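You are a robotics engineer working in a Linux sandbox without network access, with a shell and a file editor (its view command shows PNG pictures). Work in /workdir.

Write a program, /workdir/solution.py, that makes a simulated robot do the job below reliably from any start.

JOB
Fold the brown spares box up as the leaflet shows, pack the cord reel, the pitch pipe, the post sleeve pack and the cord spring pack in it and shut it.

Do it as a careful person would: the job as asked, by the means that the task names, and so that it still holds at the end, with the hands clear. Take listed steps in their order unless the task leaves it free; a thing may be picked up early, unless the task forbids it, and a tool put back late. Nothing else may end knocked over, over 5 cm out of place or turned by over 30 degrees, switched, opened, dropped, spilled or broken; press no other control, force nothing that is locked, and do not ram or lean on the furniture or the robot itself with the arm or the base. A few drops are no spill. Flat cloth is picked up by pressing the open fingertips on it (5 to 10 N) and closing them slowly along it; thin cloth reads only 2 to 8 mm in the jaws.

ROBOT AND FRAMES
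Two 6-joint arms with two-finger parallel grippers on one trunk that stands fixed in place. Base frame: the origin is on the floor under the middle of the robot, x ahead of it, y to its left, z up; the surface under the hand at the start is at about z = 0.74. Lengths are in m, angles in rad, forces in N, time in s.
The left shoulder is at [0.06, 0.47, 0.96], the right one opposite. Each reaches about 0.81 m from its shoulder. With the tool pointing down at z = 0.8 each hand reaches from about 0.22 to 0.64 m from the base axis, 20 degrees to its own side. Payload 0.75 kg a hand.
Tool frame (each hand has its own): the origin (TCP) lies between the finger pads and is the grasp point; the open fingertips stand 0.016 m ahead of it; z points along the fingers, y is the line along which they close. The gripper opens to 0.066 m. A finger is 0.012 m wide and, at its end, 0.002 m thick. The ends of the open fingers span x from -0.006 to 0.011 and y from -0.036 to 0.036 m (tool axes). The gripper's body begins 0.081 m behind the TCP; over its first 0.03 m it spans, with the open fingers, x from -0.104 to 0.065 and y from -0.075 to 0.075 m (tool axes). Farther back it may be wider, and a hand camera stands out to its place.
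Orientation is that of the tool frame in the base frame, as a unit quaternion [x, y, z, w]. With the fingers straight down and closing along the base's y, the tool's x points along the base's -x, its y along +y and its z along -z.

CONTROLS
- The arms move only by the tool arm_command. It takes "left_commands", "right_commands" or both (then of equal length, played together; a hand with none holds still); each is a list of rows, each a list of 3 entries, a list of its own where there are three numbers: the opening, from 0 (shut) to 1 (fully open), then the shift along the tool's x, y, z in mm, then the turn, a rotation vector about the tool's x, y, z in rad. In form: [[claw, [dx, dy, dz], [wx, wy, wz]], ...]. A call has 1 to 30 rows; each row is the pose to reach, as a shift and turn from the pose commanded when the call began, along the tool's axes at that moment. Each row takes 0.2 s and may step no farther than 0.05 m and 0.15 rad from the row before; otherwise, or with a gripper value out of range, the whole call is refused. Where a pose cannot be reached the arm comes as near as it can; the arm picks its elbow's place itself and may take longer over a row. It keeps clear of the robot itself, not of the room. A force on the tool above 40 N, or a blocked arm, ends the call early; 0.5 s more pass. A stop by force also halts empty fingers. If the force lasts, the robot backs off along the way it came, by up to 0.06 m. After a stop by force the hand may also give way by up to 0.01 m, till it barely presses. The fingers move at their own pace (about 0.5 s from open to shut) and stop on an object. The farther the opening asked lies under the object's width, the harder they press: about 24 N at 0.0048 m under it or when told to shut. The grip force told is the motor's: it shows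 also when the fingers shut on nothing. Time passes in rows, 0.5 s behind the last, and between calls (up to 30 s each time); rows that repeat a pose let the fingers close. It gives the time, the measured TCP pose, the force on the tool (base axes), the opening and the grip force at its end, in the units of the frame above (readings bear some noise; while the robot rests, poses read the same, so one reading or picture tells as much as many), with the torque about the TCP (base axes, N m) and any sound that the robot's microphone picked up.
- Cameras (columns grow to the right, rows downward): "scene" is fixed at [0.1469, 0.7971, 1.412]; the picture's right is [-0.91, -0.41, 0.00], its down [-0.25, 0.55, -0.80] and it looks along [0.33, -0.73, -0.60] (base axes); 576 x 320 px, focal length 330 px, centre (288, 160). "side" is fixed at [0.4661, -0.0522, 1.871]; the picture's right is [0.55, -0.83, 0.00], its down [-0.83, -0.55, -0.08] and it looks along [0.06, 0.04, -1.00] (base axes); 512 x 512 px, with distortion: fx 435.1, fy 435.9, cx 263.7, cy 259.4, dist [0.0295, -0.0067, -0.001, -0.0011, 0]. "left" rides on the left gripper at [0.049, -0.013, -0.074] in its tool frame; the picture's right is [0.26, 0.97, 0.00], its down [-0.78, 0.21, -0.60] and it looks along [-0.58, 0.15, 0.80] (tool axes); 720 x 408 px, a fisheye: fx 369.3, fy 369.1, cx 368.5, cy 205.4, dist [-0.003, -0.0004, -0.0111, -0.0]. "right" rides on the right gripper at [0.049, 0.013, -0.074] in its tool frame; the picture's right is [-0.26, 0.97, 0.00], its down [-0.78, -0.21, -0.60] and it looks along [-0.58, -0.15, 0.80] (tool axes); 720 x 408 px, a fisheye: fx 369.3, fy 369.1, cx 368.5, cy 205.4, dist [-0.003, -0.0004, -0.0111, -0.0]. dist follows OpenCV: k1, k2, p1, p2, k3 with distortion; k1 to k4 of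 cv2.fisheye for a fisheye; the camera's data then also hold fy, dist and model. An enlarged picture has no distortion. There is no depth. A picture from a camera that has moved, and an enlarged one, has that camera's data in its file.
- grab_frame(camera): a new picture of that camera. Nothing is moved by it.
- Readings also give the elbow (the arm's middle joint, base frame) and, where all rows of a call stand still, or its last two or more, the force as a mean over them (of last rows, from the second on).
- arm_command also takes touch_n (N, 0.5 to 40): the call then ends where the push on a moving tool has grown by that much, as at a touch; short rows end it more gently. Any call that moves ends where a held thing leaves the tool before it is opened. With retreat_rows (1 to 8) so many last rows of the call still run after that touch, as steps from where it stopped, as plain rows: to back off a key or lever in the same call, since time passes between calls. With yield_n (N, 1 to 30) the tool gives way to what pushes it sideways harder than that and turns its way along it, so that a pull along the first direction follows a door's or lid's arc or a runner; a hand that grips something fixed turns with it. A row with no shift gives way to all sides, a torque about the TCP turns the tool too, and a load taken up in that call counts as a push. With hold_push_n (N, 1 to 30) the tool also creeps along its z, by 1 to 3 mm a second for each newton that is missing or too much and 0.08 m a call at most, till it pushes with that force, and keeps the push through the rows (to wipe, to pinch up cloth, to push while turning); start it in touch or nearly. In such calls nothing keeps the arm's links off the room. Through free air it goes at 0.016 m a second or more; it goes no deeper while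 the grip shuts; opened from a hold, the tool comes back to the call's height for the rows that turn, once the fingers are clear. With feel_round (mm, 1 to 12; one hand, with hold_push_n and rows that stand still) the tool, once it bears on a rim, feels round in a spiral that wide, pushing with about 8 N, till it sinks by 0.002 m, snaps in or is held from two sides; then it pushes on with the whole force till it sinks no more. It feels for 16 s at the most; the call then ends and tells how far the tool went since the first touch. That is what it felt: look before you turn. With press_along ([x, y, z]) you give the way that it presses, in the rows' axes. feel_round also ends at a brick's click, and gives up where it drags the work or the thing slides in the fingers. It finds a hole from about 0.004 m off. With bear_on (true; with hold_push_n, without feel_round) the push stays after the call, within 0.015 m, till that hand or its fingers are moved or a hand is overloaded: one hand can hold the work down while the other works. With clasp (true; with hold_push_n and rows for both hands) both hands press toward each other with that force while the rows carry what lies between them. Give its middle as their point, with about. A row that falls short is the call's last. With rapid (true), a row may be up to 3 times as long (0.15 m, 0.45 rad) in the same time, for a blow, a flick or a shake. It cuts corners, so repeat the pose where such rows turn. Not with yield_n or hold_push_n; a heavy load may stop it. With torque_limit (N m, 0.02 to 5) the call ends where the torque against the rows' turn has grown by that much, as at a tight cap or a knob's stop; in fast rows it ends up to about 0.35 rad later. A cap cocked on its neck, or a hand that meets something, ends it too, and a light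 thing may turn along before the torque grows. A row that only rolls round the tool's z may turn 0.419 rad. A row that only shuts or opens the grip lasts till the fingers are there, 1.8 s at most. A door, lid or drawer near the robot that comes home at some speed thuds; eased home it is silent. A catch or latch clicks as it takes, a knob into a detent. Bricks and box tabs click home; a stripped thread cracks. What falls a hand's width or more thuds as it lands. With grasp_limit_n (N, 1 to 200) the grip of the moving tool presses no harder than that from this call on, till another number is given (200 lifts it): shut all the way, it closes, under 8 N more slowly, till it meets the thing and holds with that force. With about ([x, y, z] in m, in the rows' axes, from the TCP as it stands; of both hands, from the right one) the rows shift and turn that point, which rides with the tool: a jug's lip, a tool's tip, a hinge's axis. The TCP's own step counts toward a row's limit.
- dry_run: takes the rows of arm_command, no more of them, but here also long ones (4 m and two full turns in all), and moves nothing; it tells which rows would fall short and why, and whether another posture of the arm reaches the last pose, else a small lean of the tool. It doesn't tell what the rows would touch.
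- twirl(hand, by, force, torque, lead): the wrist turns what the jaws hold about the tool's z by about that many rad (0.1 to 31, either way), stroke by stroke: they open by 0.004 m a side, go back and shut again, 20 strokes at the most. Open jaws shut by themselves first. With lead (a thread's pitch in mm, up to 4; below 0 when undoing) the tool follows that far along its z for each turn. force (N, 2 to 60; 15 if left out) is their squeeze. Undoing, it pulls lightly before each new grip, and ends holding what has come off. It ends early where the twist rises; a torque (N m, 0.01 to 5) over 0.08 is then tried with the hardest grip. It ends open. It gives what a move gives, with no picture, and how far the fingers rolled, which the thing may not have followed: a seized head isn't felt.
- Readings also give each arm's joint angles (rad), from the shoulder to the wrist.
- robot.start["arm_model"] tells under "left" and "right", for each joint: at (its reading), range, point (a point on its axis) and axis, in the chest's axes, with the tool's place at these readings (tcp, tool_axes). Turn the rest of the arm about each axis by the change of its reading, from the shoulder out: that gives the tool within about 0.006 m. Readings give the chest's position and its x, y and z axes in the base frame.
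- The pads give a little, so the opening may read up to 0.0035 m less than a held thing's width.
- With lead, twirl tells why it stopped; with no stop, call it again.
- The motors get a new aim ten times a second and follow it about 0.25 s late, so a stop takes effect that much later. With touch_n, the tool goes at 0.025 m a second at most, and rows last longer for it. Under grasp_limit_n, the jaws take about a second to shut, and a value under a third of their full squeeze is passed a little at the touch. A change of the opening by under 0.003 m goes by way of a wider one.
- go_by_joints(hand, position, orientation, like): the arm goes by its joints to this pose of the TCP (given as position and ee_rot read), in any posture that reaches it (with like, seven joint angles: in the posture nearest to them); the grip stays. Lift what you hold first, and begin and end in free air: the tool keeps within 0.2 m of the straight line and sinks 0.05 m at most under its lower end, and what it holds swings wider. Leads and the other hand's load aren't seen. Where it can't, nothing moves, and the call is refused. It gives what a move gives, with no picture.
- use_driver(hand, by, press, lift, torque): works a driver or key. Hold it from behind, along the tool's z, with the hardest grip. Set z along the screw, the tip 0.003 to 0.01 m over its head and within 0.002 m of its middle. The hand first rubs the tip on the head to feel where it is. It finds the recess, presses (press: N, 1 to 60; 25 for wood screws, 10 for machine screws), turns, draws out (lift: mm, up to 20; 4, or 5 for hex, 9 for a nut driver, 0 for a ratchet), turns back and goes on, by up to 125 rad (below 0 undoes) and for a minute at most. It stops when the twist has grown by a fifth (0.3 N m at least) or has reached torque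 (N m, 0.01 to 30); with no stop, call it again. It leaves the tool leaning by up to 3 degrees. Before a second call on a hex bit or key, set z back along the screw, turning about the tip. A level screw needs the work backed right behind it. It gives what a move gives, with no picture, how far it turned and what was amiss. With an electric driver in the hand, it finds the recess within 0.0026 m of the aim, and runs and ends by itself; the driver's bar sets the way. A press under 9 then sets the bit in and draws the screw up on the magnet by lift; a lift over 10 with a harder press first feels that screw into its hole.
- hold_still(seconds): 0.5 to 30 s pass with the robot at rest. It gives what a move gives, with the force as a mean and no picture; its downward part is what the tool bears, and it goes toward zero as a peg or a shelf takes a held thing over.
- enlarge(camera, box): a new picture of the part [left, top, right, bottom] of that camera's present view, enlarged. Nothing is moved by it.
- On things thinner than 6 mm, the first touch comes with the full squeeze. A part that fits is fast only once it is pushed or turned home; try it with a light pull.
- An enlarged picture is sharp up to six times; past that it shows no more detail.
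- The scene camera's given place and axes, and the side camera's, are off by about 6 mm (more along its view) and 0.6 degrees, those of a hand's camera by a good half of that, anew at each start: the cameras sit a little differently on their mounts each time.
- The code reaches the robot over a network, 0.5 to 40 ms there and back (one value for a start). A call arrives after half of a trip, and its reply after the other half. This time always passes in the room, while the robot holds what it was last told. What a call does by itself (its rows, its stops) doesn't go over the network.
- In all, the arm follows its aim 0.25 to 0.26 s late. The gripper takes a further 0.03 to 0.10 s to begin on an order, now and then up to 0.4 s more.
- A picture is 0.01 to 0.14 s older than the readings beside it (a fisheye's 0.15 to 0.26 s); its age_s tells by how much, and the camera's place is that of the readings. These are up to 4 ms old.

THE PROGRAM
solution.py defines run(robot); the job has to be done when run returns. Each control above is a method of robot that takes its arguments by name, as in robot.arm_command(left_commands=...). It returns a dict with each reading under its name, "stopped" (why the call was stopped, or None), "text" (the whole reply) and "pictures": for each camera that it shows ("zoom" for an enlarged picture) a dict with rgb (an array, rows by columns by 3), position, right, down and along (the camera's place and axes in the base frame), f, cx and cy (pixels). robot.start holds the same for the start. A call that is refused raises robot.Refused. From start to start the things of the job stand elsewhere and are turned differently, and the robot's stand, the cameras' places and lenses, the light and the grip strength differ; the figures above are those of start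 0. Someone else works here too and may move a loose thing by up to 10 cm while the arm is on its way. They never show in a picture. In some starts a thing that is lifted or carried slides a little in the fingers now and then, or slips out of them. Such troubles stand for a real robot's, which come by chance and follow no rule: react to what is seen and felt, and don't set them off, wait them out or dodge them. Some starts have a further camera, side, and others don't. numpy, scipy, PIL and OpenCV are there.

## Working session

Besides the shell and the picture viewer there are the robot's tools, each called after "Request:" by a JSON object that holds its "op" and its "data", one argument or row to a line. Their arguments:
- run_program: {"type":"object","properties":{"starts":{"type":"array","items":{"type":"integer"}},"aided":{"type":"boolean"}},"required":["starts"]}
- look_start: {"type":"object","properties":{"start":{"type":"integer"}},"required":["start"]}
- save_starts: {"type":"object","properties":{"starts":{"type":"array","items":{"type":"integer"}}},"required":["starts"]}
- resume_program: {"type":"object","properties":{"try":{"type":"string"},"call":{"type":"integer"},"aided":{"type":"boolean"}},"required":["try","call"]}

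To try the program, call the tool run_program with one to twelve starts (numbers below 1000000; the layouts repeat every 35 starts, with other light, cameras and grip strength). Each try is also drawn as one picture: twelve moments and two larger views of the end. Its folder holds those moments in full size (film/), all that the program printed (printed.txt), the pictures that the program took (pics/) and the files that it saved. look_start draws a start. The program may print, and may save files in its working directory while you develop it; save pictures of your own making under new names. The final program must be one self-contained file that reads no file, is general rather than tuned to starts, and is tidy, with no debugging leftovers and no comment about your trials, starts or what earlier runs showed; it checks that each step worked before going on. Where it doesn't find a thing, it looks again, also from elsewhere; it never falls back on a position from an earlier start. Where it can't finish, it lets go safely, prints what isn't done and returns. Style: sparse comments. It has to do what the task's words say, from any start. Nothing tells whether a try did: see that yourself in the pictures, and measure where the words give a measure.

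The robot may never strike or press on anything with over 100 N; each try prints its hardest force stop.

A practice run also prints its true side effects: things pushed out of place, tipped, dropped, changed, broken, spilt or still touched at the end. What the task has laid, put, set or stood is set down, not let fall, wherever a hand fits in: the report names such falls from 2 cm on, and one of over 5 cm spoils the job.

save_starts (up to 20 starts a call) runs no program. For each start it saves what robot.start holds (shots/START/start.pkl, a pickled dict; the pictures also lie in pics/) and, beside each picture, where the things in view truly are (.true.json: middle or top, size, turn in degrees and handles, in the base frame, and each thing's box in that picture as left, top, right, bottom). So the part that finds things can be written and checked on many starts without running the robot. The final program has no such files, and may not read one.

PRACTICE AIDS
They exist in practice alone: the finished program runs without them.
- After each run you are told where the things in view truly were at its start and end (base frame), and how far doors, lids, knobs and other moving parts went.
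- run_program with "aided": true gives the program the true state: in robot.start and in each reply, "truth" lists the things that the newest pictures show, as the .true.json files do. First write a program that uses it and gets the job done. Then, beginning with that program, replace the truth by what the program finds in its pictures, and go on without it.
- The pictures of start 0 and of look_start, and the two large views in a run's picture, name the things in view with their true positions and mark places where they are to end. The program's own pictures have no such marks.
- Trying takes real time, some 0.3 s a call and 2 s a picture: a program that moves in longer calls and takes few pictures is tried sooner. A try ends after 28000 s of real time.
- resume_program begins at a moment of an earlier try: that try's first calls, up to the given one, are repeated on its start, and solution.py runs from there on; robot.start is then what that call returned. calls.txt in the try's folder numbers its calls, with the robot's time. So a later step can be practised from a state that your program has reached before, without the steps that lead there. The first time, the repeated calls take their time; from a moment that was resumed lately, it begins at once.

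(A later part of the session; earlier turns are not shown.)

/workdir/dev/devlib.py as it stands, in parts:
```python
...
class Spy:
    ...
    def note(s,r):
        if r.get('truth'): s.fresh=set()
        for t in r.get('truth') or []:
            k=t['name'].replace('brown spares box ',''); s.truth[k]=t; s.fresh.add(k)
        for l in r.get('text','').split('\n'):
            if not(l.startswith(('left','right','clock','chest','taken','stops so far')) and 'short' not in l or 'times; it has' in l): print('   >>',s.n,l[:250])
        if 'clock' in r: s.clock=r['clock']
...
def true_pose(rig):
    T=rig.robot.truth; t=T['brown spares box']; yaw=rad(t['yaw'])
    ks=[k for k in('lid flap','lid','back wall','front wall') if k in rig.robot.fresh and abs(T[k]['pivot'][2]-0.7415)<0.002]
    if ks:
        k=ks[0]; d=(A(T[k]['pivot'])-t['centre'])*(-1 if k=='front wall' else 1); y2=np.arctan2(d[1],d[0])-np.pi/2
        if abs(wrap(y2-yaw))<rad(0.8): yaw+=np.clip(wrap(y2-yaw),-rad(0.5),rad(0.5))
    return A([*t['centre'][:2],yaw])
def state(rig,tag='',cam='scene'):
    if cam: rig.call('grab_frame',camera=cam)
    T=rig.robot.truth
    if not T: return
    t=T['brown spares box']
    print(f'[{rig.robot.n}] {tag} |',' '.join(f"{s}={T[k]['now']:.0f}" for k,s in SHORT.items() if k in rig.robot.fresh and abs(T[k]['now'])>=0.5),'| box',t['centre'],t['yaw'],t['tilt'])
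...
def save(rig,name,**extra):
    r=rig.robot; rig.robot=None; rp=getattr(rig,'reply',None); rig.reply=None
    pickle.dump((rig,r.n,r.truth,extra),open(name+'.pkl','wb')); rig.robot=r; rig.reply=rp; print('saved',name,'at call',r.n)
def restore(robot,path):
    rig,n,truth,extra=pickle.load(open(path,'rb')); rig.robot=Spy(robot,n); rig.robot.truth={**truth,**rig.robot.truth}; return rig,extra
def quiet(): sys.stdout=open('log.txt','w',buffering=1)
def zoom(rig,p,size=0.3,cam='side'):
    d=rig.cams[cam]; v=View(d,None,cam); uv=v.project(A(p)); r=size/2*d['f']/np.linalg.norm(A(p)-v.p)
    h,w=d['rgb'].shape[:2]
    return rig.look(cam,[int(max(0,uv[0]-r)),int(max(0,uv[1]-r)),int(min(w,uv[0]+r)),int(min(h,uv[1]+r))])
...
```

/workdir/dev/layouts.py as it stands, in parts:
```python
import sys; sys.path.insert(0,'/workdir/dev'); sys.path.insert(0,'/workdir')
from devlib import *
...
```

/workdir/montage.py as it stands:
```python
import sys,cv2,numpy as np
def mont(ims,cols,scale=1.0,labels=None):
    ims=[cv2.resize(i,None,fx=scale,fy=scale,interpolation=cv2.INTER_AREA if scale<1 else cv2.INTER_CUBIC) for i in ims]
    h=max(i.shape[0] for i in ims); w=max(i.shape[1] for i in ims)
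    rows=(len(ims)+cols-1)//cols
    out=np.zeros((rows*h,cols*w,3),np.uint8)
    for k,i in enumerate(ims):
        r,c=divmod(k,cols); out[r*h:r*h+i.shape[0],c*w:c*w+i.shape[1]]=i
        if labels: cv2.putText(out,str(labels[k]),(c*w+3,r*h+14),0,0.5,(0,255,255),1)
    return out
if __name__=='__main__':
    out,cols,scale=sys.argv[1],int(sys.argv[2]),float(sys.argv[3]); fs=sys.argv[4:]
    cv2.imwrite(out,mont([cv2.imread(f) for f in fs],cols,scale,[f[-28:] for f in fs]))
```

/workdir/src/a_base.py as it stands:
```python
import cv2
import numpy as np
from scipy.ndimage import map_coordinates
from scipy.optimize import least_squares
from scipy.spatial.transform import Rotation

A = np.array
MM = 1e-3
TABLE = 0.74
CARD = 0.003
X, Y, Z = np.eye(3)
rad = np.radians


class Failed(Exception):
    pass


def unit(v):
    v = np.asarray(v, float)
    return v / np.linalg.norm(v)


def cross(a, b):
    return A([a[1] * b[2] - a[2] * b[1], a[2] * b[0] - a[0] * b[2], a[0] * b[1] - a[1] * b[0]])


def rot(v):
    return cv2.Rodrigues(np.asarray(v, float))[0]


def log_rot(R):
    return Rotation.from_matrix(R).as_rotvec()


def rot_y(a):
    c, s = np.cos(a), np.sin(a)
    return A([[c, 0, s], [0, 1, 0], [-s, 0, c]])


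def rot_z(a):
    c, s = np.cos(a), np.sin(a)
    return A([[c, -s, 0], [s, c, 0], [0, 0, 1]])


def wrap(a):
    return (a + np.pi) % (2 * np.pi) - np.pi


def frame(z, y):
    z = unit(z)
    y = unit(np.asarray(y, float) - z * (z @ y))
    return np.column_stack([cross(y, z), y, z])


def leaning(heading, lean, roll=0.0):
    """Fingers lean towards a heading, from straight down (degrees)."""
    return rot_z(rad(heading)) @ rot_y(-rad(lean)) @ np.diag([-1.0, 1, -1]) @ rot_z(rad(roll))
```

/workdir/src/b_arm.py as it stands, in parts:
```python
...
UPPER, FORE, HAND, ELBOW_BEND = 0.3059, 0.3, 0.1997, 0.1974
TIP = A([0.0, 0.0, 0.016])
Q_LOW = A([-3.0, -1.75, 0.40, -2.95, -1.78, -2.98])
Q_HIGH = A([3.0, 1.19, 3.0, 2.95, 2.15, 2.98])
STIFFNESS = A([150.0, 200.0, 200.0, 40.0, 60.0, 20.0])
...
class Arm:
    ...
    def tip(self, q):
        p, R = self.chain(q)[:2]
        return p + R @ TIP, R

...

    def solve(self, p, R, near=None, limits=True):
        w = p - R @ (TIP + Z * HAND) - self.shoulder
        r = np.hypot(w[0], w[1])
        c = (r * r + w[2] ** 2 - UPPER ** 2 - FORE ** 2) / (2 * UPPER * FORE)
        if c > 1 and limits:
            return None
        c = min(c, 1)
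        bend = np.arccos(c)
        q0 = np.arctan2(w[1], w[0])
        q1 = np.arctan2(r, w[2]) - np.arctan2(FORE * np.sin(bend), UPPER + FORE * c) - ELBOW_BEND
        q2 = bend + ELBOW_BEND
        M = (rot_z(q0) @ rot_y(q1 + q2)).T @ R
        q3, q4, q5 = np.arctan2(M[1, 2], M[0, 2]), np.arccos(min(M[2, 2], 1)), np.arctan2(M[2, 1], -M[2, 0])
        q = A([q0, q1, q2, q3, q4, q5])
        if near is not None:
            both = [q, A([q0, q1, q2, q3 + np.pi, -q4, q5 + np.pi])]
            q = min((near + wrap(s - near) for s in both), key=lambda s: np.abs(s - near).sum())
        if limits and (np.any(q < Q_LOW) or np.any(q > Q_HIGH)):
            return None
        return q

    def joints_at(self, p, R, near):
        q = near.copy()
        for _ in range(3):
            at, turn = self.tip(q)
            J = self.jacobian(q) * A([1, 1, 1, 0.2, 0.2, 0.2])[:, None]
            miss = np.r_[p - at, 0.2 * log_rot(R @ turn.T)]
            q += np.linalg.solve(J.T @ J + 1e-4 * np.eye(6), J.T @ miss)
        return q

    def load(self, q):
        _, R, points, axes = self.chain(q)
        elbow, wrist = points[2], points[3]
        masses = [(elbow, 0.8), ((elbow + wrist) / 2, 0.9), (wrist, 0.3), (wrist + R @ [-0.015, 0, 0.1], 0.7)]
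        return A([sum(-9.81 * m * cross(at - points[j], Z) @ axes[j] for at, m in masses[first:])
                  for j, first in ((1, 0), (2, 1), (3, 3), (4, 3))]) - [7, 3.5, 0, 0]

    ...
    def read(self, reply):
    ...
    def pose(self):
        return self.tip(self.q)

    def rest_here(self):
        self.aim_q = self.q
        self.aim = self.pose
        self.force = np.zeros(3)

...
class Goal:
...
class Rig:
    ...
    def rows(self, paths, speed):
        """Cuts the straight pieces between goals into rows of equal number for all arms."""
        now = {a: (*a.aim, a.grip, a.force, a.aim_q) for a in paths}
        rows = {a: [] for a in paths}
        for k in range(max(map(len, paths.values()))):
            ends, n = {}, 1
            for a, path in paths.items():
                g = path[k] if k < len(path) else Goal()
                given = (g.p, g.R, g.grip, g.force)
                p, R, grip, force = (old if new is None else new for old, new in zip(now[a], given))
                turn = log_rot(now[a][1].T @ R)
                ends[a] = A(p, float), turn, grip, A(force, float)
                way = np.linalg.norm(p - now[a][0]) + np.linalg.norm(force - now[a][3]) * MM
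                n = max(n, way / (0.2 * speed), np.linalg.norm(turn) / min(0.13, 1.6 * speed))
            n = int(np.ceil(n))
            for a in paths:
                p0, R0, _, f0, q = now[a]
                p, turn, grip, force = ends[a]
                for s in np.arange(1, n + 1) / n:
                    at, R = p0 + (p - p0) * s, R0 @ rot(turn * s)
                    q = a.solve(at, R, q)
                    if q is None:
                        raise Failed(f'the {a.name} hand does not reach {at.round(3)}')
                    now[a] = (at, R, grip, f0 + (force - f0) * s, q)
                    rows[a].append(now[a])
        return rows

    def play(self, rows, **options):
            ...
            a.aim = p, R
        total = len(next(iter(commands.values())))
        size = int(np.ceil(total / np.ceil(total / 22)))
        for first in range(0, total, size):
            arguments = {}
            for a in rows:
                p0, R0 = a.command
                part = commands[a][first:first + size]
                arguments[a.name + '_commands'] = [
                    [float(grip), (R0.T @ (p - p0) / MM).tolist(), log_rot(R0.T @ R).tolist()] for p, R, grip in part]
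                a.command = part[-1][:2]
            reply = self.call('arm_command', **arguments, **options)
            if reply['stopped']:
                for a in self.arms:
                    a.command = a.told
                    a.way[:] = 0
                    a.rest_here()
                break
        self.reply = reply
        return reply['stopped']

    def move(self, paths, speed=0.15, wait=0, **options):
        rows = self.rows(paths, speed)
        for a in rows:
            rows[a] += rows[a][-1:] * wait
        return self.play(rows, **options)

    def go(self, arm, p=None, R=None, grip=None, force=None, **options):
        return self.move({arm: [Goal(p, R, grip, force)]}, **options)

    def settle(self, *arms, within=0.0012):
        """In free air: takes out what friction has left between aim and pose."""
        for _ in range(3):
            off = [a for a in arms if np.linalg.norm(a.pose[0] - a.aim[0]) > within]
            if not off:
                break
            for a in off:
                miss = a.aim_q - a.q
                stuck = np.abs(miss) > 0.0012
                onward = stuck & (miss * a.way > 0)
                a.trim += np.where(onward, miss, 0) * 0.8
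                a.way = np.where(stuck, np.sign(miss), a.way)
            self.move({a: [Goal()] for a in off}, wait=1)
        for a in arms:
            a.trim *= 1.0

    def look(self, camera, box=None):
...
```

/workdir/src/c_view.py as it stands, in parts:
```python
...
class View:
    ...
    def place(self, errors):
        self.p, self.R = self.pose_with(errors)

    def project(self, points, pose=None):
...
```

```bash
cd /workdir
sed -i 's/^TIP = A(\[0.0, 0.0, 0.016\])/TIP = A([0.003, 0.0, 0.016])/' src/a_base.py src/b_arm.py; grep -n "^TIP" src/*
cat > solution.py <<'EOF'
import sys; sys.path.insert(0,'/workdir/dev')
from devlib import *
def run(robot):
    quiet(); rig,ex_=restore(robot,'/workdir/runs/009_start5/cal.pkl'); box=ex_['box']; L,R=rig.arms
    for a in rig.arms: a.aim=a.tip(a.aim_q)
    def dry(arm,pts,Rr):
        p0,R0=arm.command
        rows=[[0,(R0.T@(A(p)-Rr@TIP-p0)/MM).tolist(),log_rot(R0.T@Rr).tolist()] for p in pts]
        r=robot.dry_run(**{arm.name+'_commands':rows}); return r['text'][:330].replace('\n',' | ')
    for head,lean,roll in((90,45,0),(90,45,90),(90,45,-90),(90,0,0),(60,30,0)):
        Rr=leaning(head,lean,roll); rig.go(R,A([0.34,-0.15,0.82]),Rr)
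        print('platform',head,lean,roll,dry(R,[(0.34-0.01*k,-0.15,0.745) for k in range(1,20)],Rr))
    for (l1,r1,l2,r2) in((45,0,45,0),(25,0,25,0),(0,0,45,0),(0,90,45,0),(0,90,30,90)):
        R1,R2=leaning(-90,l1,r1),leaning(90,l2,r2)
        rig.move({L:[Goal(A([0.4,0.15,0.80]),R1)],R:[Goal(A([0.4,-0.15,0.80]),R2)]})
        print('hands',l1,r1,l2,r2,dry(R,[(0.4,-0.15+0.01*k,0.80) for k in range(1,30)],R2))
    rig.move({L:[Goal(A([0.42,0.05,0.80]),leaning(-90,45,0))],R:[Goal(A([0.35,-0.3,0.9]),leaning(45,0,0))]},wait=3)
    zoom(rig,A([0.42,0.12,0.87]),0.35,'side'); zoom(rig,A([0.42,0.12,0.87]),0.35,'scene')
    print(L.pose); pickle.dump((L.pose,L.q,rig.mount_errors),open('hand.pkl','wb'))
EOF
```

```text
src/b_arm.py:4:TIP = A([0.003, 0.0, 0.016])
```

Request:
{"op": "resume_program", "data": {
  "try": "009_start5",
  "call": 21,
  "aided": true
}}

```text
start 5: the program crashed; ended at 26 s after 4 calls; force stops 0; side effects: none; picture: runs/014_start5/film.png
truly, at the start (base frame, m): brown spares box middle [0.419, 0.119, 0.741], turned -172.0 degrees; cord reel middle [0.348, 0.378, 0.751], turned 176.0 degrees; brown spares box inside top [0.419, 0.117, 0.743], turned -172.0 degrees; pitch pipe middle [0.539, 0.362, 0.749], turned -23.0 degrees; post sleeve pack middle [0.317, -0.304, 0.75], turned -81.0 degrees; cord spring pack middle [0.388, -0.306, 0.749], turned -107.0 degrees; brown spares box right lid wing middle [0.34, -0.117, 0.741], turned to 0.0 degrees (shut 90.0, open 0.0); brown spares box right back ear middle [0.314, -0.009, 0.741], turned to 0.0 degrees (shut 90.0, open 0.0); brown spares box lid middle [0.45, -0.098, 0.741], turned to 0.0 degrees (shut 90.0, open 0.0); brown spares box back wall middle [0.435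, 0.008, 0.741], turned to -0.0 degrees (shut 90.0, open 0.0); brown spares box front wall middle [0.403, 0.23, 0.741], turned to -0.0 degrees (shut 90.0, open 0.0); brown spares box wall top middle [0.398, 0.259, 0.741], turned to -0.0 degrees (shut 90.0, open 0.0); brown spares box right front ear middle [0.282, 0.213, 0.741], turned to -0.0 degrees (shut 90.0, open 0.0); brown spares box inner wall middle [0.394, 0.287, 0.741], turned to -0.0 degrees (shut 90.0, open 0.0); brown spares box lid flap middle [0.465, -0.199, 0.741], turned to 0.0 degrees (shut 90.0, open 0.0); brown spares box right side middle [0.298, 0.102, 0.741], turned to 0.0 degrees (shut 90.0, open 0.0)
truly, at the end (base frame, m): brown spares box middle [0.419, 0.119, 0.741], turned -172.0 degrees; cord reel middle [0.348, 0.378, 0.751], turned 176.0 degrees; brown spares box inside top [0.419, 0.117, 0.743], turned -172.0 degrees; pitch pipe middle [0.539, 0.362, 0.749], turned -23.0 degrees; post sleeve pack middle [0.317, -0.304, 0.75], turned -81.0 degrees; cord spring pack middle [0.388, -0.306, 0.749], turned -107.0 degrees; brown spares box right lid wing middle [0.34, -0.117, 0.741], turned to 0.0 degrees (shut 90.0, open 0.0); brown spares box front wall middle [0.403, 0.23, 0.741], turned to -0.0 degrees (shut 90.0, open 0.0); brown spares box wall top middle [0.398, 0.259, 0.741], turned to -0.0 degrees (shut 90.0, open 0.0); brown spares box right front ear middle [0.282, 0.213, 0.741], turned to -0.0 degrees (shut 90.0, open 0.0); brown spares box lid middle [0.45, -0.098, 0.741], turned to 0.0 degrees (shut 90.0, open 0.0); brown spares box lid flap middle [0.465, -0.199, 0.741], turned to 0.0 degrees (shut 90.0, open 0.0); brown spares box inner wall middle [0.394, 0.287, 0.741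], turned to -0.0 degrees (shut 90.0, open 0.0); brown spares box right side middle [0.298, 0.102, 0.741], turned to 0.0 degrees (shut 90.0, open 0.0); brown spares box right back ear middle [0.314, -0.009, 0.741], turned to 0.0 degrees (shut 90.0, open 0.0); brown spares box left front ear middle [0.523, 0.248, 0.741], turned to -0.0 degrees (shut 90.0, open 0.0)
truly, parts that move: brown spares box right lid wing turns from 90 (shut) to 0 (open) degrees: 0 at the start, 0 to 0 on the way, 0 at the end; brown spares box right back ear turns from 90 (shut) to 0 (open) degrees: 0 at the start, 0 to 0 on the way, 0 at the end; brown spares box lid turns from 90 (shut) to 0 (open) degrees: 0 at the start, 0 to 0 on the way, 0 at the end; brown spares box back wall turns from 90 (shut) to 0 (open) degrees: -0 at the start, -0 to -0 on the way, -0 at the end; brown spares box front wall turns from 90 (shut) to 0 (open) degrees: -0 at the start, -0 to -0 on the way, -0 at the end; brown spares box wall top turns from 90 (shut) to 0 (open) degrees: -0 at the start, -0 to -0 on the way, -0 at the end; brown spares box right front ear turns from 90 (shut) to 0 (open) degrees: -0 at the start, -0 to -0 on the way, -0 at the end; brown spares box inner wall turns from 90 (shut) to 0 (open) degrees: -0 at the start, -0 to -0 on the way, -0 at the end
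Traceback (most recent call last):
  File "solution.py", line 11, in run
    Rr=leaning(head,lean,roll); rig.go(R,A([0.34,-0.15,0.82]),Rr)
                                ~~~~~~^^^^^^^^^^^^^^^^^^^^^^^^^^^
  File "<string>", line 276, in go
  File "<string>", line 270, in move
  File "<string>", line 228, in rows
devlib.Failed: the right hand does not reach [ 0.34 -0.15  0.82]
```

```bash
cd /workdir; cat runs/$(ls -t runs | head -1)/log.txt; ls runs/$(ls -t runs | head -1)/pics
```

```text
platform 90 45 0 right hand would fall short: row 10, 11, 12, 13, 14, 15, 16, 17, 18, 19 (row 10: the arm would meet the robot's body; short by 0.011 m and 0.0 rad; no clear posture reaches the last pose from here)
platform 90 45 90 right hand would fall short: row 11, 12, 13, 14, 15, 16, 17, 18, 19 (row 11: the arm would meet the robot's body; short by 0.008 m and 0.0 rad; no clear posture reaches the last pose from here)ls: cannot access 'runs/014_start5/pics': No such file or directory
```

```bash
cd /workdir; sed -i 's/((90,45,0),(90,45,90),(90,45,-90),(90,0,0),(60,30,0))/((90,0,0),(60,30,0),(0,20,0),(0,20,90),(90,30,0))/' solution.py; sed -i 's/((45,0,45,0),(25,0,25,0),(0,0,45,0),(0,90,45,0),(0,90,30,90))/((45,0,45,0),(25,0,25,0),(0,0,45,0),(0,-90,45,0),(0,-90,30,90))/' solution.py
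```

```text
(no output)
```

Request:
{"op": "resume_program", "data": {
  "try": "009_start5",
  "call": 21
}}

```text
start 5: the program ran to its end; ended at 44 s after 24 calls; force stops 0; side effects: none; picture: runs/015_start5/film.png
truly, at the start (base frame, m): brown spares box middle [0.419, 0.119, 0.741], turned -172.0 degrees; cord reel middle [0.348, 0.378, 0.751], turned 176.0 degrees; brown spares box inside top [0.419, 0.117, 0.743], turned -172.0 degrees; pitch pipe middle [0.539, 0.362, 0.749], turned -23.0 degrees; post sleeve pack middle [0.317, -0.304, 0.75], turned -81.0 degrees; cord spring pack middle [0.388, -0.306, 0.749], turned -107.0 degrees; brown spares box right lid wing middle [0.34, -0.117, 0.741], turned to 0.0 degrees (shut 90.0, open 0.0); brown spares box right back ear middle [0.314, -0.009, 0.741], turned to 0.0 degrees (shut 90.0, open 0.0); brown spares box lid middle [0.45, -0.098, 0.741], turned to 0.0 degrees (shut 90.0, open 0.0); brown spares box back wall middle [0.435, 0.008, 0.741], turned to -0.0 degrees (shut 90.0, open 0.0); brown spares box front wall middle [0.403, 0.23, 0.741], turned to -0.0 degrees (shut 90.0, open 0.0); brown spares box wall top middle [0.398, 0.259, 0.741], turned to -0.0 degrees (shut 90.0, open 0.0); brown spares box right front ear middle [0.282, 0.213, 0.741], turned to -0.0 degrees (shut 90.0, open 0.0); brown spares box inner wall middle [0.394, 0.287, 0.741], turned to -0.0 degrees (shut 90.0, open 0.0); brown spares box lid flap middle [0.465, -0.199, 0.741], turned to 0.0 degrees (shut 90.0, open 0.0); brown spares box right side middle [0.298, 0.102, 0.741], turned to 0.0 degrees (shut 90.0, open 0.0)
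truly, at the end (base frame, m): brown spares box middle [0.419, 0.119, 0.741], turned -172.0 degrees; cord reel middle [0.348, 0.378, 0.751], turned 176.0 degrees; brown spares box inside top [0.419, 0.117, 0.743], turned -172.0 degrees; pitch pipe middle [0.539, 0.362, 0.749], turned -23.0 degrees; post sleeve pack middle [0.317, -0.304, 0.75], turned -81.0 degrees; cord spring pack middle [0.388, -0.306, 0.749], turned -107.0 degrees; brown spares box left side middle [0.54, 0.137, 0.741], turned to 0.0 degrees (shut 90.0, open 0.0); brown spares box front wall middle [0.403, 0.23, 0.741], turned to -0.0 degrees (shut 90.0, open 0.0); brown spares box left front ear middle [0.523, 0.248, 0.741], turned to -0.0 degrees (shut 90.0, open 0.0); brown spares box wall top middle [0.398, 0.259, 0.741], turned to -0.0 degrees (shut 90.0, open 0.0); brown spares box inner wall middle [0.394, 0.287, 0.741], turned to -0.0 degrees (shut 90.0, open 0.0); brown spares box back wall middle [0.435, 0.008, 0.741], turned to -0.0 degrees (shut 90.0, open 0.0); brown spares box left back ear middle [0.555, 0.026, 0.741], turned to 0.0 degrees (shut 90.0, open 0.0); brown spares box right side middle [0.298, 0.102, 0.741], turned to 0.0 degrees (shut 90.0, open 0.0); brown spares box right front ear middle [0.282, 0.213, 0.741], turned to -0.0 degrees (shut 90.0, open 0.0); brown spares box right back ear middle [0.314, -0.009, 0.741], turned to 0.0 degrees (shut 90.0, open 0.0)
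truly, parts that move: brown spares box right lid wing turns from 90 (shut) to 0 (open) degrees: 0 at the start, 0 to 0 on the way, 0 at the end; brown spares box right back ear turns from 90 (shut) to 0 (open) degrees: 0 at the start, 0 to 0 on the way, 0 at the end; brown spares box lid turns from 90 (shut) to 0 (open) degrees: 0 at the start, 0 to 0 on the way, 0 at the end; brown spares box back wall turns from 90 (shut) to 0 (open) degrees: -0 at the start, -0 to -0 on the way, -0 at the end; brown spares box front wall turns from 90 (shut) to 0 (open) degrees: -0 at the start, -0 to -0 on the way, -0 at the end; brown spares box wall top turns from 90 (shut) to 0 (open) degrees: -0 at the start, -0 to -0 on the way, -0 at the end; brown spares box right front ear turns from 90 (shut) to 0 (open) degrees: -0 at the start, -0 to -0 on the way, -0 at the end; brown spares box inner wall turns from 90 (shut) to 0 (open) degrees: -0 at the start, -0 to -0 on the way, -0 at the end
```

```bash
cd /workdir; cat runs/$(ls -t runs | head -1)/log.txt | sed 's/\(row [0-9]*\)[, 0-9]*(/\1.. (/'; ls runs/$(ls -t runs | head -1)/pics
```

```text
platform 90 0 0 right hand would fall short: row 15.. (row 15: the arm would meet the robot's body; short by 0.012 m and 0.0 rad; no clear posture reaches the last pose from here)
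platform 60 30 0 right hand would fall short: row 8.. (row 8: the arm would meet the robot's body; short by 0.011 m and 0.0 rad; no clear posture reaches the last pose from here)
platform 0 20 0 right hand would fall short: row 8.. (row 8: the arm would meet the robot's body; short by 0.008 m and 0.0 rad; no clear posture reaches the last pose from here)
platform 0 20 90 right hand would fall short: row 1.. (row 1: joint 6 at its end (1 is at the shoulder); short by 0.012 m and 0.0 rad; no clear posture reaches the last pose from here)
   >> 27 right hand out of reach, approached as far as the arm can: row 2.. (row 2: the arm can't take that pose from this posture; short by 0.002 m and 0.14 rad)
platform 90 30 0 right hand would fall short: row 1.. (row 1: the arm can't take that pose from this posture; short by 0.067 m and 0.035 rad; another posture of the arm reaches the last pose)
   >> 28 right hand out of reach, approached as far as the arm can: row 1.. (row 1: the arm can't take that pose from this posture; short by 0.006 m and 0.035 rad)
hands 45 0 45 0 every row is in reach
   >> 29 right hand out of reach, approached as far as the arm can: row 1.. (row 1: the arm can't take that pose from this posture; short by 0.017 m and 0.105 rad)
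hands 25 0 25 0 right hand would fall short: row 4.. (row 4: the arm can't take that pose from this posture; short by 0.012 m and 0.017 rad; another posture of the arm reaches the last pose)
   >> 30 right hand out of reach, approached as far as the arm can: row 1.. (row 1: the arm can't take that pose from this posture; short by 0.004 m and 0.087 rad)
hands 0 0 45 0 every row is in reach
hands 0 -90 45 0 every row is in reach
   >> 32 right hand out of reach, approached as far as the arm can: row 1.. (row 1: the arm can't take that pose from this posture; short by 0.013 m and 0.087 rad)
hands 0 -90 30 90 every row is in reach
   >> 33 left hand out of reach, approached as far as the arm can: row 14.. (row 14: the arm can't take that pose from this posture; short by 0.005 m and 0.087 rad)
(array([0.4615, 0.1544, 0.8663]), array([[-0.6204,  0.5088,  0.5968],
       [ 0.3244,  0.8593, -0.3954],
       [-0.7141, -0.0517, -0.6982]]))
052_zoom.json
052_zoom.png
053_zoom.json
053_zoom.png
```

```bash
cd /workdir; cat > /tmp/t.py <<'EOF'
import sys; sys.path.insert(0,'/workdir/dev')
from devlib import *
R=Arm('right'); L=Arm('left')
for head,lean,roll in((90,0,0),(60,30,0),(0,20,0),(0,20,90),(90,30,0)):
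    print(head,lean,roll,R.solve(A([0.34,-0.15,0.82]),leaning(head,lean,roll)), R.solve(A([0.33,-0.15,0.745]),leaning(head,lean,roll)))
print(L.solve(A([0.4,0.15,0.8]),leaning(-90,0,-90)),L.solve(A([0.42,0.05,0.8]),leaning(-90,45,0)))
d=pickle.load(open('/workdir/shots/5/start.pkl','rb'))
for s in ('left','right'):
    m=d['arm_model'][s]
    for j in (m['joints'] if isinstance(m,dict) and 'joints' in m else m): print(s,j if not isinstance(j,str) else (j,m[j]))
EOF
python3 /tmp/t.py; cat runs/015_start5/calls.txt | tail -26 | cut -c1-150
```

```text
90 0 0 [ 0.8566  0.4355  1.7416  0.      0.9645 -0.7142] [ 0.8745  0.5791  1.8028  0.      0.7597 -0.6963]
60 30 0 [ 0.7886  0.2376  2.2021  0.5924  0.231  -0.8052] [ 0.8111  0.4529  2.2389  2.0533  0.1324 -2.2624]
0 20 0 [ 0.9921  0.343   1.9513 -0.4582  0.704   1.323 ] [ 1.0143  0.5163  1.9959 -0.6196  0.5237  1.5395]
0 20 90 [ 0.994   0.3352  1.9691 -0.4638  0.6956  2.9026] None
90 30 0 [ 0.6543  0.3083  2.0824  0.8224  0.5722 -1.5817] [ 0.6719  0.5016  2.1235  1.1891  0.4353 -1.982 ]
[-0.7507  0.5863  1.5509  0.      1.0044 -0.7507] [-0.6428  0.6598  1.6659 -1.1931  0.6547  1.8638]
left ('at', [0.69708, 0.085, 0.0, 1.50744, 0.00175, 1.5605, 0.69551])
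left ('range', [[-3.05433, 3.05433], [-1.81514, 1.22173], [0.0, 0.0], [0.03491, 3.10669], [-3.05433, 3.05433], [-1.8326, 2.19911], [-3.05433, 3.05433]])
left ('point', [[0.06, 0.47, -0.048], [0.06, 0.47, 0.0], [0.06, 0.47, 0.0], [0.125, 0.4156, 0.2939], [0.2783, 0.2872, 0.2896], [0.355, 0.223, 0.2874], [0.354, 0.2236, 0.1827]])
left ('axis', [[0.0, 0.0, -1.0], [0.642, 0.7667, 0.0], [0.0, 0.0, 0.0], [0.642, 0.7667, 0.0], [-0.7665, 0.6418, 0.0216], [0.6419, 0.7667, -0.0017], [0.0098, -0.006, 0.9999]])
left ('slides', [False, False, False, False, False, False, False])
left ('tcp', [0.3531, 0.2242, 0.0877])
left ('tool_axes', [[-1.0, 0.0007, 0.009], [0.0007, 1.0, 0.006], [-0.009, 0.006, -0.9999]])
right ('at', [0.9423, 0.47037, 0.0, 1.08245, 0.0, 1.60361, 0.94108])
right ('range', [[-3.05433, 3.05433], [-1.81514, 1.22173], [0.0, 0.0], [0.03491, 3.10669], [-3.05433, 3.05433], [-1.8326, 2.19911], [-3.05433, 3.05433]])
right ('point', [[0.06, -0.47, -0.0481], [0.06, -0.47, 0.0], [0.06, -0.47, 0.0], [0.1711, -0.3171, 0.2404], [0.2887, -0.1553, 0.244], [0.3475, -0.0744, 0.2458], [0.3465, -0.0757, 0.1411]])
right ('axis', [[0.0, 0.0, 1.0], [-0.809, 0.5879, 0.0], [0.0, 0.0, 0.0], [-0.809, 0.5879, 0.0], [0.5878, 0.8088, 0.018], [-0.809, 0.5879, 0.0001], [-0.0088, -0.012, -0.9999]])
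right ('slides', [False, False, False, False, False, False, False])
right ('tcp', [0.3458, -0.0768, 0.0461])
right ('tool_axes', [[-1.0, -0.0004, 0.008], [-0.0005, 0.9999, -0.012], [-0.008, -0.012, -0.9999]])
20 16.7 s grab_frame
21 20.3 s arm_command
22 22.6 s arm_command
23 22.7 s dry_run
24 24.4 s arm_command
25 24.4 s dry_run
26 26.7 s arm_command
27 26.7 s dry_run
28 29.9 s arm_command
29 29.9 s dry_run
30 32.8 s arm_command
31 33.8 s arm_command
32 33.8 s dry_run
33 34.6 s arm_command
34 34.6 s dry_run
35 35.3 s arm_command
36 35.3 s dry_run
37 36.2 s arm_command
38 36.2 s dry_run
39 39.3 s arm_command
40 39.4 s dry_run
41 40.1 s arm_command
42 40.1 s dry_run
43 43.5 s arm_command
44 43.7 s enlarge
45 43.9 s enlarge
```

```bash
cd /workdir; cat > /tmp/t.py <<'EOF'
import sys; sys.path.insert(0,'/workdir/dev'); sys.path.insert(0,'/workdir')
from devlib import *
import cam
from montage import mont
(p,R),q,me=pickle.load(open('/workdir/runs/015_start5/hand.pkl','rb'))
parts=[((-9,3,-2,2,0),(-6,18,-25,25,-55)),((-6,18,-28,28,-55),(-25,20,-40,40,-97)),((-25,25,-55,55,-97),(-25,25,-55,55,-135)),((-107,-60,-22,22,-97),(-107,-60,-22,22,-140)),((30,62,-30,5,-85),(30,62,-30,5,-120))]
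ims=[]
for f,n in(('052','side'),('053','scene')):
    v=View(cam.load(f'/workdir/runs/015_start5/pics/{f}_zoom.png'),None,n); v.place(me[n]); im=cv2.resize(v.rgb[:,:,::-1],None,fx=1.5,fy=1.5); im=np.clip(im*1.7,0,255).astype(np.uint8)
    for a,b in parts:
        P=A([[ (r[i],r[j],r[4]) for i,j in((0,2),(1,2),(1,3),(0,3))] for r in(a,b)])*MM
        uv=(v.project(P@R.T+p)*1.5).astype(np.int32)
        cv2.polylines(im,list(uv),True,(0,255,0),1)
        for k in range(4): cv2.line(im,tuple(uv[0,k]),tuple(uv[1,k]),(0,255,0),1)
    ims.append(im)
cv2.imwrite('/workdir/v/m.png',mont(ims,2))
EOF
python3 /tmp/t.py
```

```text
(no output)
```

View /workdir/v/m.png

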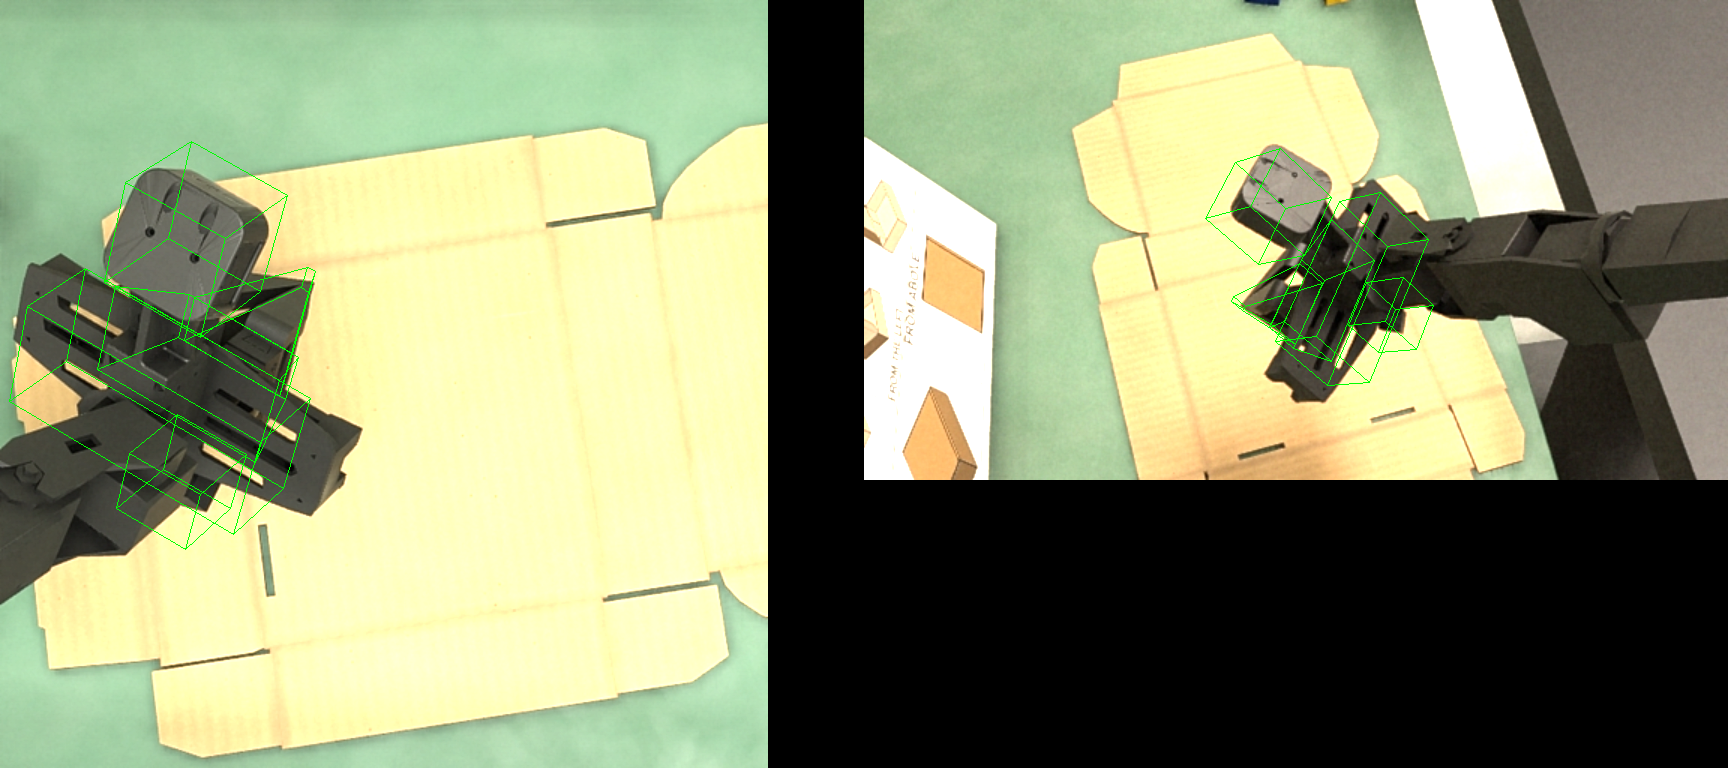

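```bash
cd /workdir
python3 - <<'EOF'
s=open('src/b_arm.py').read()
a=s.index("    def solve("); b=s.index("    def joints_at(")
s=s[:a]+'''    def solve(self, p, R):
        """Joints for a pose, with the wrist bent downward; None if there are none."""
        w = p - R @ (TIP + Z * HAND) - self.shoulder
        r = np.hypot(w[0], w[1])
        c = (r * r + w[2] ** 2 - UPPER ** 2 - FORE ** 2) / (2 * UPPER * FORE)
        if abs(c) > 1:
            return None
        bend = np.arccos(c)
        q0 = np.arctan2(w[1], w[0])
        q1 = np.arctan2(r, w[2]) - np.arctan2(FORE * np.sin(bend), UPPER + FORE * c) - ELBOW_BEND
        q2 = bend + ELBOW_BEND
        M = (rot_z(q0) @ rot_y(q1 + q2)).T @ R
        q = A([q0, q1, q2, np.arctan2(M[1, 2], M[0, 2]), np.arccos(min(M[2, 2], 1)), np.arctan2(M[2, 1], -M[2, 0])])
        return q if np.all(q > Q_LOW) and np.all(q < Q_HIGH) else None

'''+s[b:]
s=s.replace("Q_LOW = A([-3.0, -1.75, 0.40, -2.95, -1.78, -2.98])","Q_LOW = A([-3.0, -1.75, 0.45, -2.6, 0.2, -2.95])").replace("Q_HIGH = A([3.0, 1.19, 3.0, 2.95, 2.15, 2.98])","Q_HIGH = A([3.0, 1.19, 3.0, 2.6, 2.15, 2.95])")
s=s.replace("q = a.solve(at, R, q)","q = a.solve(at, R)").replace("p0, R0, _, f0, q = now[a]","p0, R0, _, f0, _ = now[a]")
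s=s.replace("""            if reply['stopped']:
                for a in self.arms:
                    a.command = a.told
                    a.way[:] = 0
                    a.rest_here()
                break
        self.reply = reply
        return reply['stopped']
""","""            short = [a for a in rows if f'{a.name} hand out of reach' in reply['text']]
            for a in self.arms if reply['stopped'] else short:
                a.command = a.told
                a.way[:] = 0
                a.rest_here()
            if reply['stopped'] or short:
                return reply['stopped'] or 'out of reach'
        return None
""")
s=s.replace("""        for a in arms:
            a.trim *= 1.0
""","")
s=s.replace('''    def settle(self''','''    def swing(self, goals, speed=0.3):
        """In free air: goes to the goals by the joints, which keeps the wrist from flipping."""
        ends = {a: a.solve(g.p, g.R) for a, g in goals.items()}
        for a, q in ends.items():
            if q is None:
                raise Failed(f'the {a.name} hand does not reach {goals[a].p.round(3)}')
        n = max(max(np.linalg.norm(goals[a].p - a.aim[0]) / (0.2 * speed), np.abs(q - a.aim_q).max() / 0.13, 1)
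                for a, q in ends.items())
        n = int(np.ceil(n))
        rows = {}
        for a, q in ends.items():
            a.trim[:] = 0
            grip = a.grip if goals[a].grip is None else goals[a].grip
            steps = [a.aim_q + (q - a.aim_q) * (k + 1) / n for k in range(n)]
            rows[a] = [(*a.tip(step), grip, np.zeros(3), step) for step in steps]
        return self.play(rows)

    def rise(self, *arms, height=0.1):
        low = [a for a in arms if a.aim[0][2] < TABLE + height - 0.01]
        if low:
            self.move({a: [Goal(force=np.zeros(3)), Goal(A([*a.aim[0][:2], TABLE + height]))] for a in low})

    def travel(self, goals, height=0.1):
        """Up, across and straight down to the goals."""
        self.rise(*goals, height=height)
        self.swing({a: Goal(A([*g.p[:2], max(g.p[2], TABLE + height)]), g.R, g.grip) for a, g in goals.items()})
        self.move({a: [Goal(g.p)] for a, g in goals.items()})

    def settle(self''')
open('src/b_arm.py','w').write(s)
EOF
cat > src/e_fold.py <<'EOF'
# ---------------------------------------------------------------- folding

class Box:
    """Box axes, in mm: x away from the robot, y towards the lid, z up from the table."""

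    def __init__(self, pose):
        self.pose = A(pose, float)
        self.mirror = 1 if np.cos(pose[2]) > 0 else -1

    def along(self, x, y, z=0.0):
        return rot_z(self.pose[2]) @ [self.mirror * x, y, z]

    def at(self, x, y, z=0.0):
        return A([*self.pose[:2], TABLE]) + self.along(x, y, z) * MM

    def local(self, p):
        return (p - self.at(0, 0)) @ rot_z(self.pose[2]) * [self.mirror, 1, 1] / MM

    def leaning(self, heading, lean, roll=0.0):
        way = self.along(np.cos(rad(heading)), np.sin(rad(heading)))
        return leaning(np.degrees(np.arctan2(way[1], way[0])), lean, roll * self.mirror)

    def moved_to(self, x, y, turn):
        """Its pose at x, with y counted towards the front wall and the far side turned that way by turn."""
        return Box([x, -self.mirror * y, (0 if self.mirror > 0 else np.pi) - self.mirror * rad(turn)])


def tip_extent(R, way):
    return 0.006 * abs(way @ R[:, 0]) + 0.002 * abs(way @ R[:, 1])


def standing(p, R):
    """Where the tip is when its lowest corner is at p."""
    return p + Z * tip_extent(R, Z)


def reaching(arm, points, least=0):
    """The most upright hand that reaches all the points."""
    way = np.mean(points, 0) - arm.shoulder
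    for lean in range(least, 50, 5):
        R = leaning(np.degrees(np.arctan2(way[1], way[0])), lean)
        joints = [arm.solve(p + Z * up, R) for p in points for up in (0, 0.1)]
        if all(q is not None and q[2] > 0.7 for q in joints):
            return R
    raise Failed(f'the {arm.name} hand does not reach {points[0].round(3)}')


class Folder:
    def __init__(self, rig, box):
        self.rig, self.box = rig, box
        self.front, self.back = (rig.right, rig.left) if box.mirror > 0 else (rig.left, rig.right)

    def press(self, spots, force):
        """Sets shut fingertips on the card."""
        self.rig.move({a: [Goal(standing(p, a.aim[1])), Goal(force=-Z * force)] for a, p in spots.items()},
                      speed=0.05, wait=1)

    def drag(self, to, spots):
        box, rig = self.box, self.rig
        hands = dict(zip((self.front, self.back), spots))
        turns = {a: reaching(a, [box.at(*s, 3), to.at(*s, 3)], 10) for a, s in hands.items()}
        rig.travel({a: Goal(box.at(*s, 20), turns[a], 0) for a, s in hands.items()})
        self.press({a: box.at(*s, 3) for a, s in hands.items()}, 5)
        change = to.pose - box.pose
        change[2] = wrap(change[2])
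        steps = [Box(box.pose + change * s) for s in np.linspace(0, 1, 5)[1:]]
        rig.move({a: [Goal(standing(b.at(*s, 3), turns[a])) for b in steps] for a, s in hands.items()}, speed=0.06)
        rig.rise(*hands)
        self.box = to

    def fold_flat(self, arm, R, hinge, out, length, holder, spot, hold_R, top=175, seconds=0):
        """Lifts a lying panel by its edge and lays it over, while the other hand holds the card down."""
        box, rig = self.box, self.rig
        start, way = box.at(*hinge), box.along(*out)
        lead = tip_extent(R, way)

        def place(outward, up):
            return standing(start + way * (outward * MM + lead) + Z * up * MM, R)

        rig.travel({arm: Goal(place(length + 10, 15), R, 0), holder: Goal(box.at(*spot, 18), hold_R, 0)})
        rig.settle(arm, holder)
        rig.move({arm: [Goal(place(length + 10, 0)), Goal(force=-Z * 1.5)],
                  holder: [Goal(standing(box.at(*spot, 3), hold_R)), Goal(force=-Z * 8)]}, speed=0.05, wait=1)
        self.note('down', arm)
        rig.move({arm: [Goal(place(length, 0)), Goal(force=-way * 7 - Z)]}, speed=0.03, wait=1)
        self.note('pushed', arm)
        path = []
        for angle in range(10, 61, 10):
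            c, s = np.cos(rad(angle)), np.sin(rad(angle))
            push = 7 - angle / 20
            path.append(Goal(place(length * c + 1.5 * s, length * s - 1.5), force=-push * (way * c + Z * s * 0.5) + 1.5 * (Z * c - way * s)))
        rig.move({arm: path[:3]}, speed=0.04)
        self.note('30', arm)
        rig.move({arm: path[3:]}, speed=0.04)
        self.note('60', arm)
        path = []
        for angle in [*range(75, top, 15), top]:
            c, s = np.cos(rad(angle)), np.sin(rad(angle))
            r = np.interp(angle, [60, 105], [length - 3, length - 14])
            path.append(Goal(place(r * c + 1.5 * s, r * s - 1.5 * c + 1.5), force=3 * (Z * c - way * s)))
        rig.move({arm: path[:3]}, speed=0.06)
        self.note('105', arm)
        rig.move({arm: path[3:]}, speed=0.08, wait=int(seconds * 5))
        self.note('top', arm)
        back = [Goal(place(r * np.cos(a) + 6 * np.sin(a), r * np.sin(a) + 5), force=0 * Z) for a in rad([150, 125, 100, 80])]
        rig.move({arm: back}, speed=0.15)
        rig.rise(arm, holder)
EOF
cat >> dev/devlib.py <<'EOF'
def _note(self,tag,arm,cam='side',pic=False):
    box=self.box; p=box.local(arm.pose[0]); e=p-box.local(arm.aim[0])
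    print(f'  {tag}: p',p.round(1),'err',e.round(1),'F',(box.local(box.at(0,0)+arm.felt*MM)).round(0),'w %.1f'%(arm.width*1000),end=' ')
    if pic: zoom(self.rig,arm.pose[0],0.3,'scene')
    state(self.rig,'',cam)
Folder.note=_note
def _sync(self,cam='side'):
    state(self.rig,'sync',cam); self.box=Box(true_pose(self.rig))
Folder.sync=_sync
EOF
cat > solution.py <<'EOF'
import sys; sys.path.insert(0,'/workdir/dev')
from devlib import *
def run(robot):
    quiet(); rig,ex_=restore(robot,'/workdir/runs/009_start5/cal.pkl'); L,R=rig.arms
    for a in rig.arms: a.aim=a.tip(a.aim_q)
    f=Folder(rig,Box(ex_['box'])); F,B=f.front,f.back
    f.drag(f.box.moved_to(0.44,0.09,5),[(0,-50),(0,180)]); f.sync(); b=f.box
    f.fold_flat(B,b.leaning(-45,30),(-96.5,30),(-1,0),50.8,F,(55,0),b.leaning(100,35),seconds=1)
    f.sync(); zoom(rig,b.at(0,0),0.45,'scene')
    f.drag(f.box.moved_to(0.39,0.10,10),[(20,-50),(0,180)]); f.sync(); b=f.box
    f.fold_flat(F,b.leaning(115,45),(96.5,-30),(1,0),50.8,B,(-40,0),b.leaning(-80,35),seconds=1)
    f.sync(); zoom(rig,b.at(0,0),0.45,'scene')
    save(rig,'a',box=f.box.pose)
EOF
cat > log.sh <<'EOF'
d=/workdir/runs/$(ls -t /workdir/runs | head -1); echo $d; cat $d/log.txt | cut -c1-${1:-220}
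EOF
chmod +x log.sh
```

```text
(no output)
```

Request:
{"op": "resume_program", "data": {
  "try": "009_start5",
  "call": 21,
  "aided": true
}}

```text
start 5: the program ran to its end; ended at 78 s after 54 calls; force stops 0; side effects: none; picture: runs/016_start5/film.png
truly, at the start (base frame, m): brown spares box middle [0.419, 0.119, 0.741], turned -172.0 degrees; cord reel middle [0.348, 0.378, 0.751], turned 176.0 degrees; brown spares box inside top [0.419, 0.117, 0.743], turned -172.0 degrees; pitch pipe middle [0.539, 0.362, 0.749], turned -23.0 degrees; post sleeve pack middle [0.317, -0.304, 0.75], turned -81.0 degrees; cord spring pack middle [0.388, -0.306, 0.749], turned -107.0 degrees; brown spares box right lid wing middle [0.34, -0.117, 0.741], turned to 0.0 degrees (shut 90.0, open 0.0); brown spares box right back ear middle [0.314, -0.009, 0.741], turned to 0.0 degrees (shut 90.0, open 0.0); brown spares box lid middle [0.45, -0.098, 0.741], turned to 0.0 degrees (shut 90.0, open 0.0); brown spares box back wall middle [0.435, 0.008, 0.741], turned to -0.0 degrees (shut 90.0, open 0.0); brown spares box front wall middle [0.403, 0.23, 0.741], turned to -0.0 degrees (shut 90.0, open 0.0); brown spares box wall top middle [0.398, 0.259, 0.741], turned to -0.0 degrees (shut 90.0, open 0.0); brown spares box right front ear middle [0.282, 0.213, 0.741], turned to -0.0 degrees (shut 90.0, open 0.0); brown spares box inner wall middle [0.394, 0.287, 0.741], turned to -0.0 degrees (shut 90.0, open 0.0); brown spares box lid flap middle [0.465, -0.199, 0.741], turned to 0.0 degrees (shut 90.0, open 0.0); brown spares box right side middle [0.298, 0.102, 0.741], turned to 0.0 degrees (shut 90.0, open 0.0)
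truly, at the end (base frame, m): brown spares box middle [0.409, 0.102, 0.742], turned -173.0 degrees; cord reel middle [0.348, 0.378, 0.751], turned 176.0 degrees; brown spares box inside top [0.409, 0.1, 0.743], turned -173.0 degrees; pitch pipe middle [0.539, 0.362, 0.749], turned -23.0 degrees; post sleeve pack middle [0.317, -0.304, 0.75], turned -81.0 degrees; cord spring pack middle [0.388, -0.306, 0.749], turned -107.0 degrees; brown spares box left side middle [0.53, 0.117, 0.742], turned to 0.0 degrees (shut 90.0, open 0.0); brown spares box left front ear middle [0.515, 0.229, 0.742], turned to 0.0 degrees (shut 90.0, open 0.0); brown spares box right side middle [0.288, 0.086, 0.742], turned to 0.1 degrees (shut 90.0, open 0.0); brown spares box back wall middle [0.423, -0.01, 0.742], turned to -0.0 degrees (shut 90.0, open 0.0); brown spares box right back ear middle [0.302, -0.025, 0.742], turned to 0.1 degrees (shut 90.0, open 0.0); brown spares box front wall middle [0.394, 0.213, 0.742], turned to 0.0 degrees (shut 90.0, open 0.0); brown spares box left back ear middle [0.544, 0.006, 0.742], turned to 0.1 degrees (shut 90.0, open 0.0); brown spares box right front ear middle [0.273, 0.197, 0.742], turned to 0.0 degrees (shut 90.0, open 0.0); brown spares box wall top middle [0.391, 0.242, 0.742], turned to -0.0 degrees (shut 90.0, open 0.0); brown spares box inner wall middle [0.387, 0.27, 0.742], turned to -0.0 degrees (shut 90.0, open 0.0)
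truly, parts that move: brown spares box right lid wing turns from 90 (shut) to 0 (open) degrees: 0 at the start, 0 to 0.5 on the way, 0.5 at the end; brown spares box right back ear turns from 90 (shut) to 0 (open) degrees: 0 at the start, 0 to 0.1 on the way, 0.1 at the end; brown spares box lid turns from 90 (shut) to 0 (open) degrees: 0 at the start, 0 to 0 on the way, 0 at the end; brown spares box back wall turns from 90 (shut) to 0 (open) degrees: -0 at the start, -0 to -0 on the way, -0 at the end; brown spares box front wall turns from 90 (shut) to 0 (open) degrees: -0 at the start, -0 to -0 on the way, 0 at the end; brown spares box wall top turns from 90 (shut) to 0 (open) degrees: -0 at the start, -0 to -0 on the way, -0 at the end; brown spares box right front ear turns from 90 (shut) to 0 (open) degrees: -0 at the start, -0 to -0 on the way, 0 at the end; brown spares box inner wall turns from 90 (shut) to 0 (open) degrees: -0 at the start, -0 to -0 on the way, -0 at the end
```

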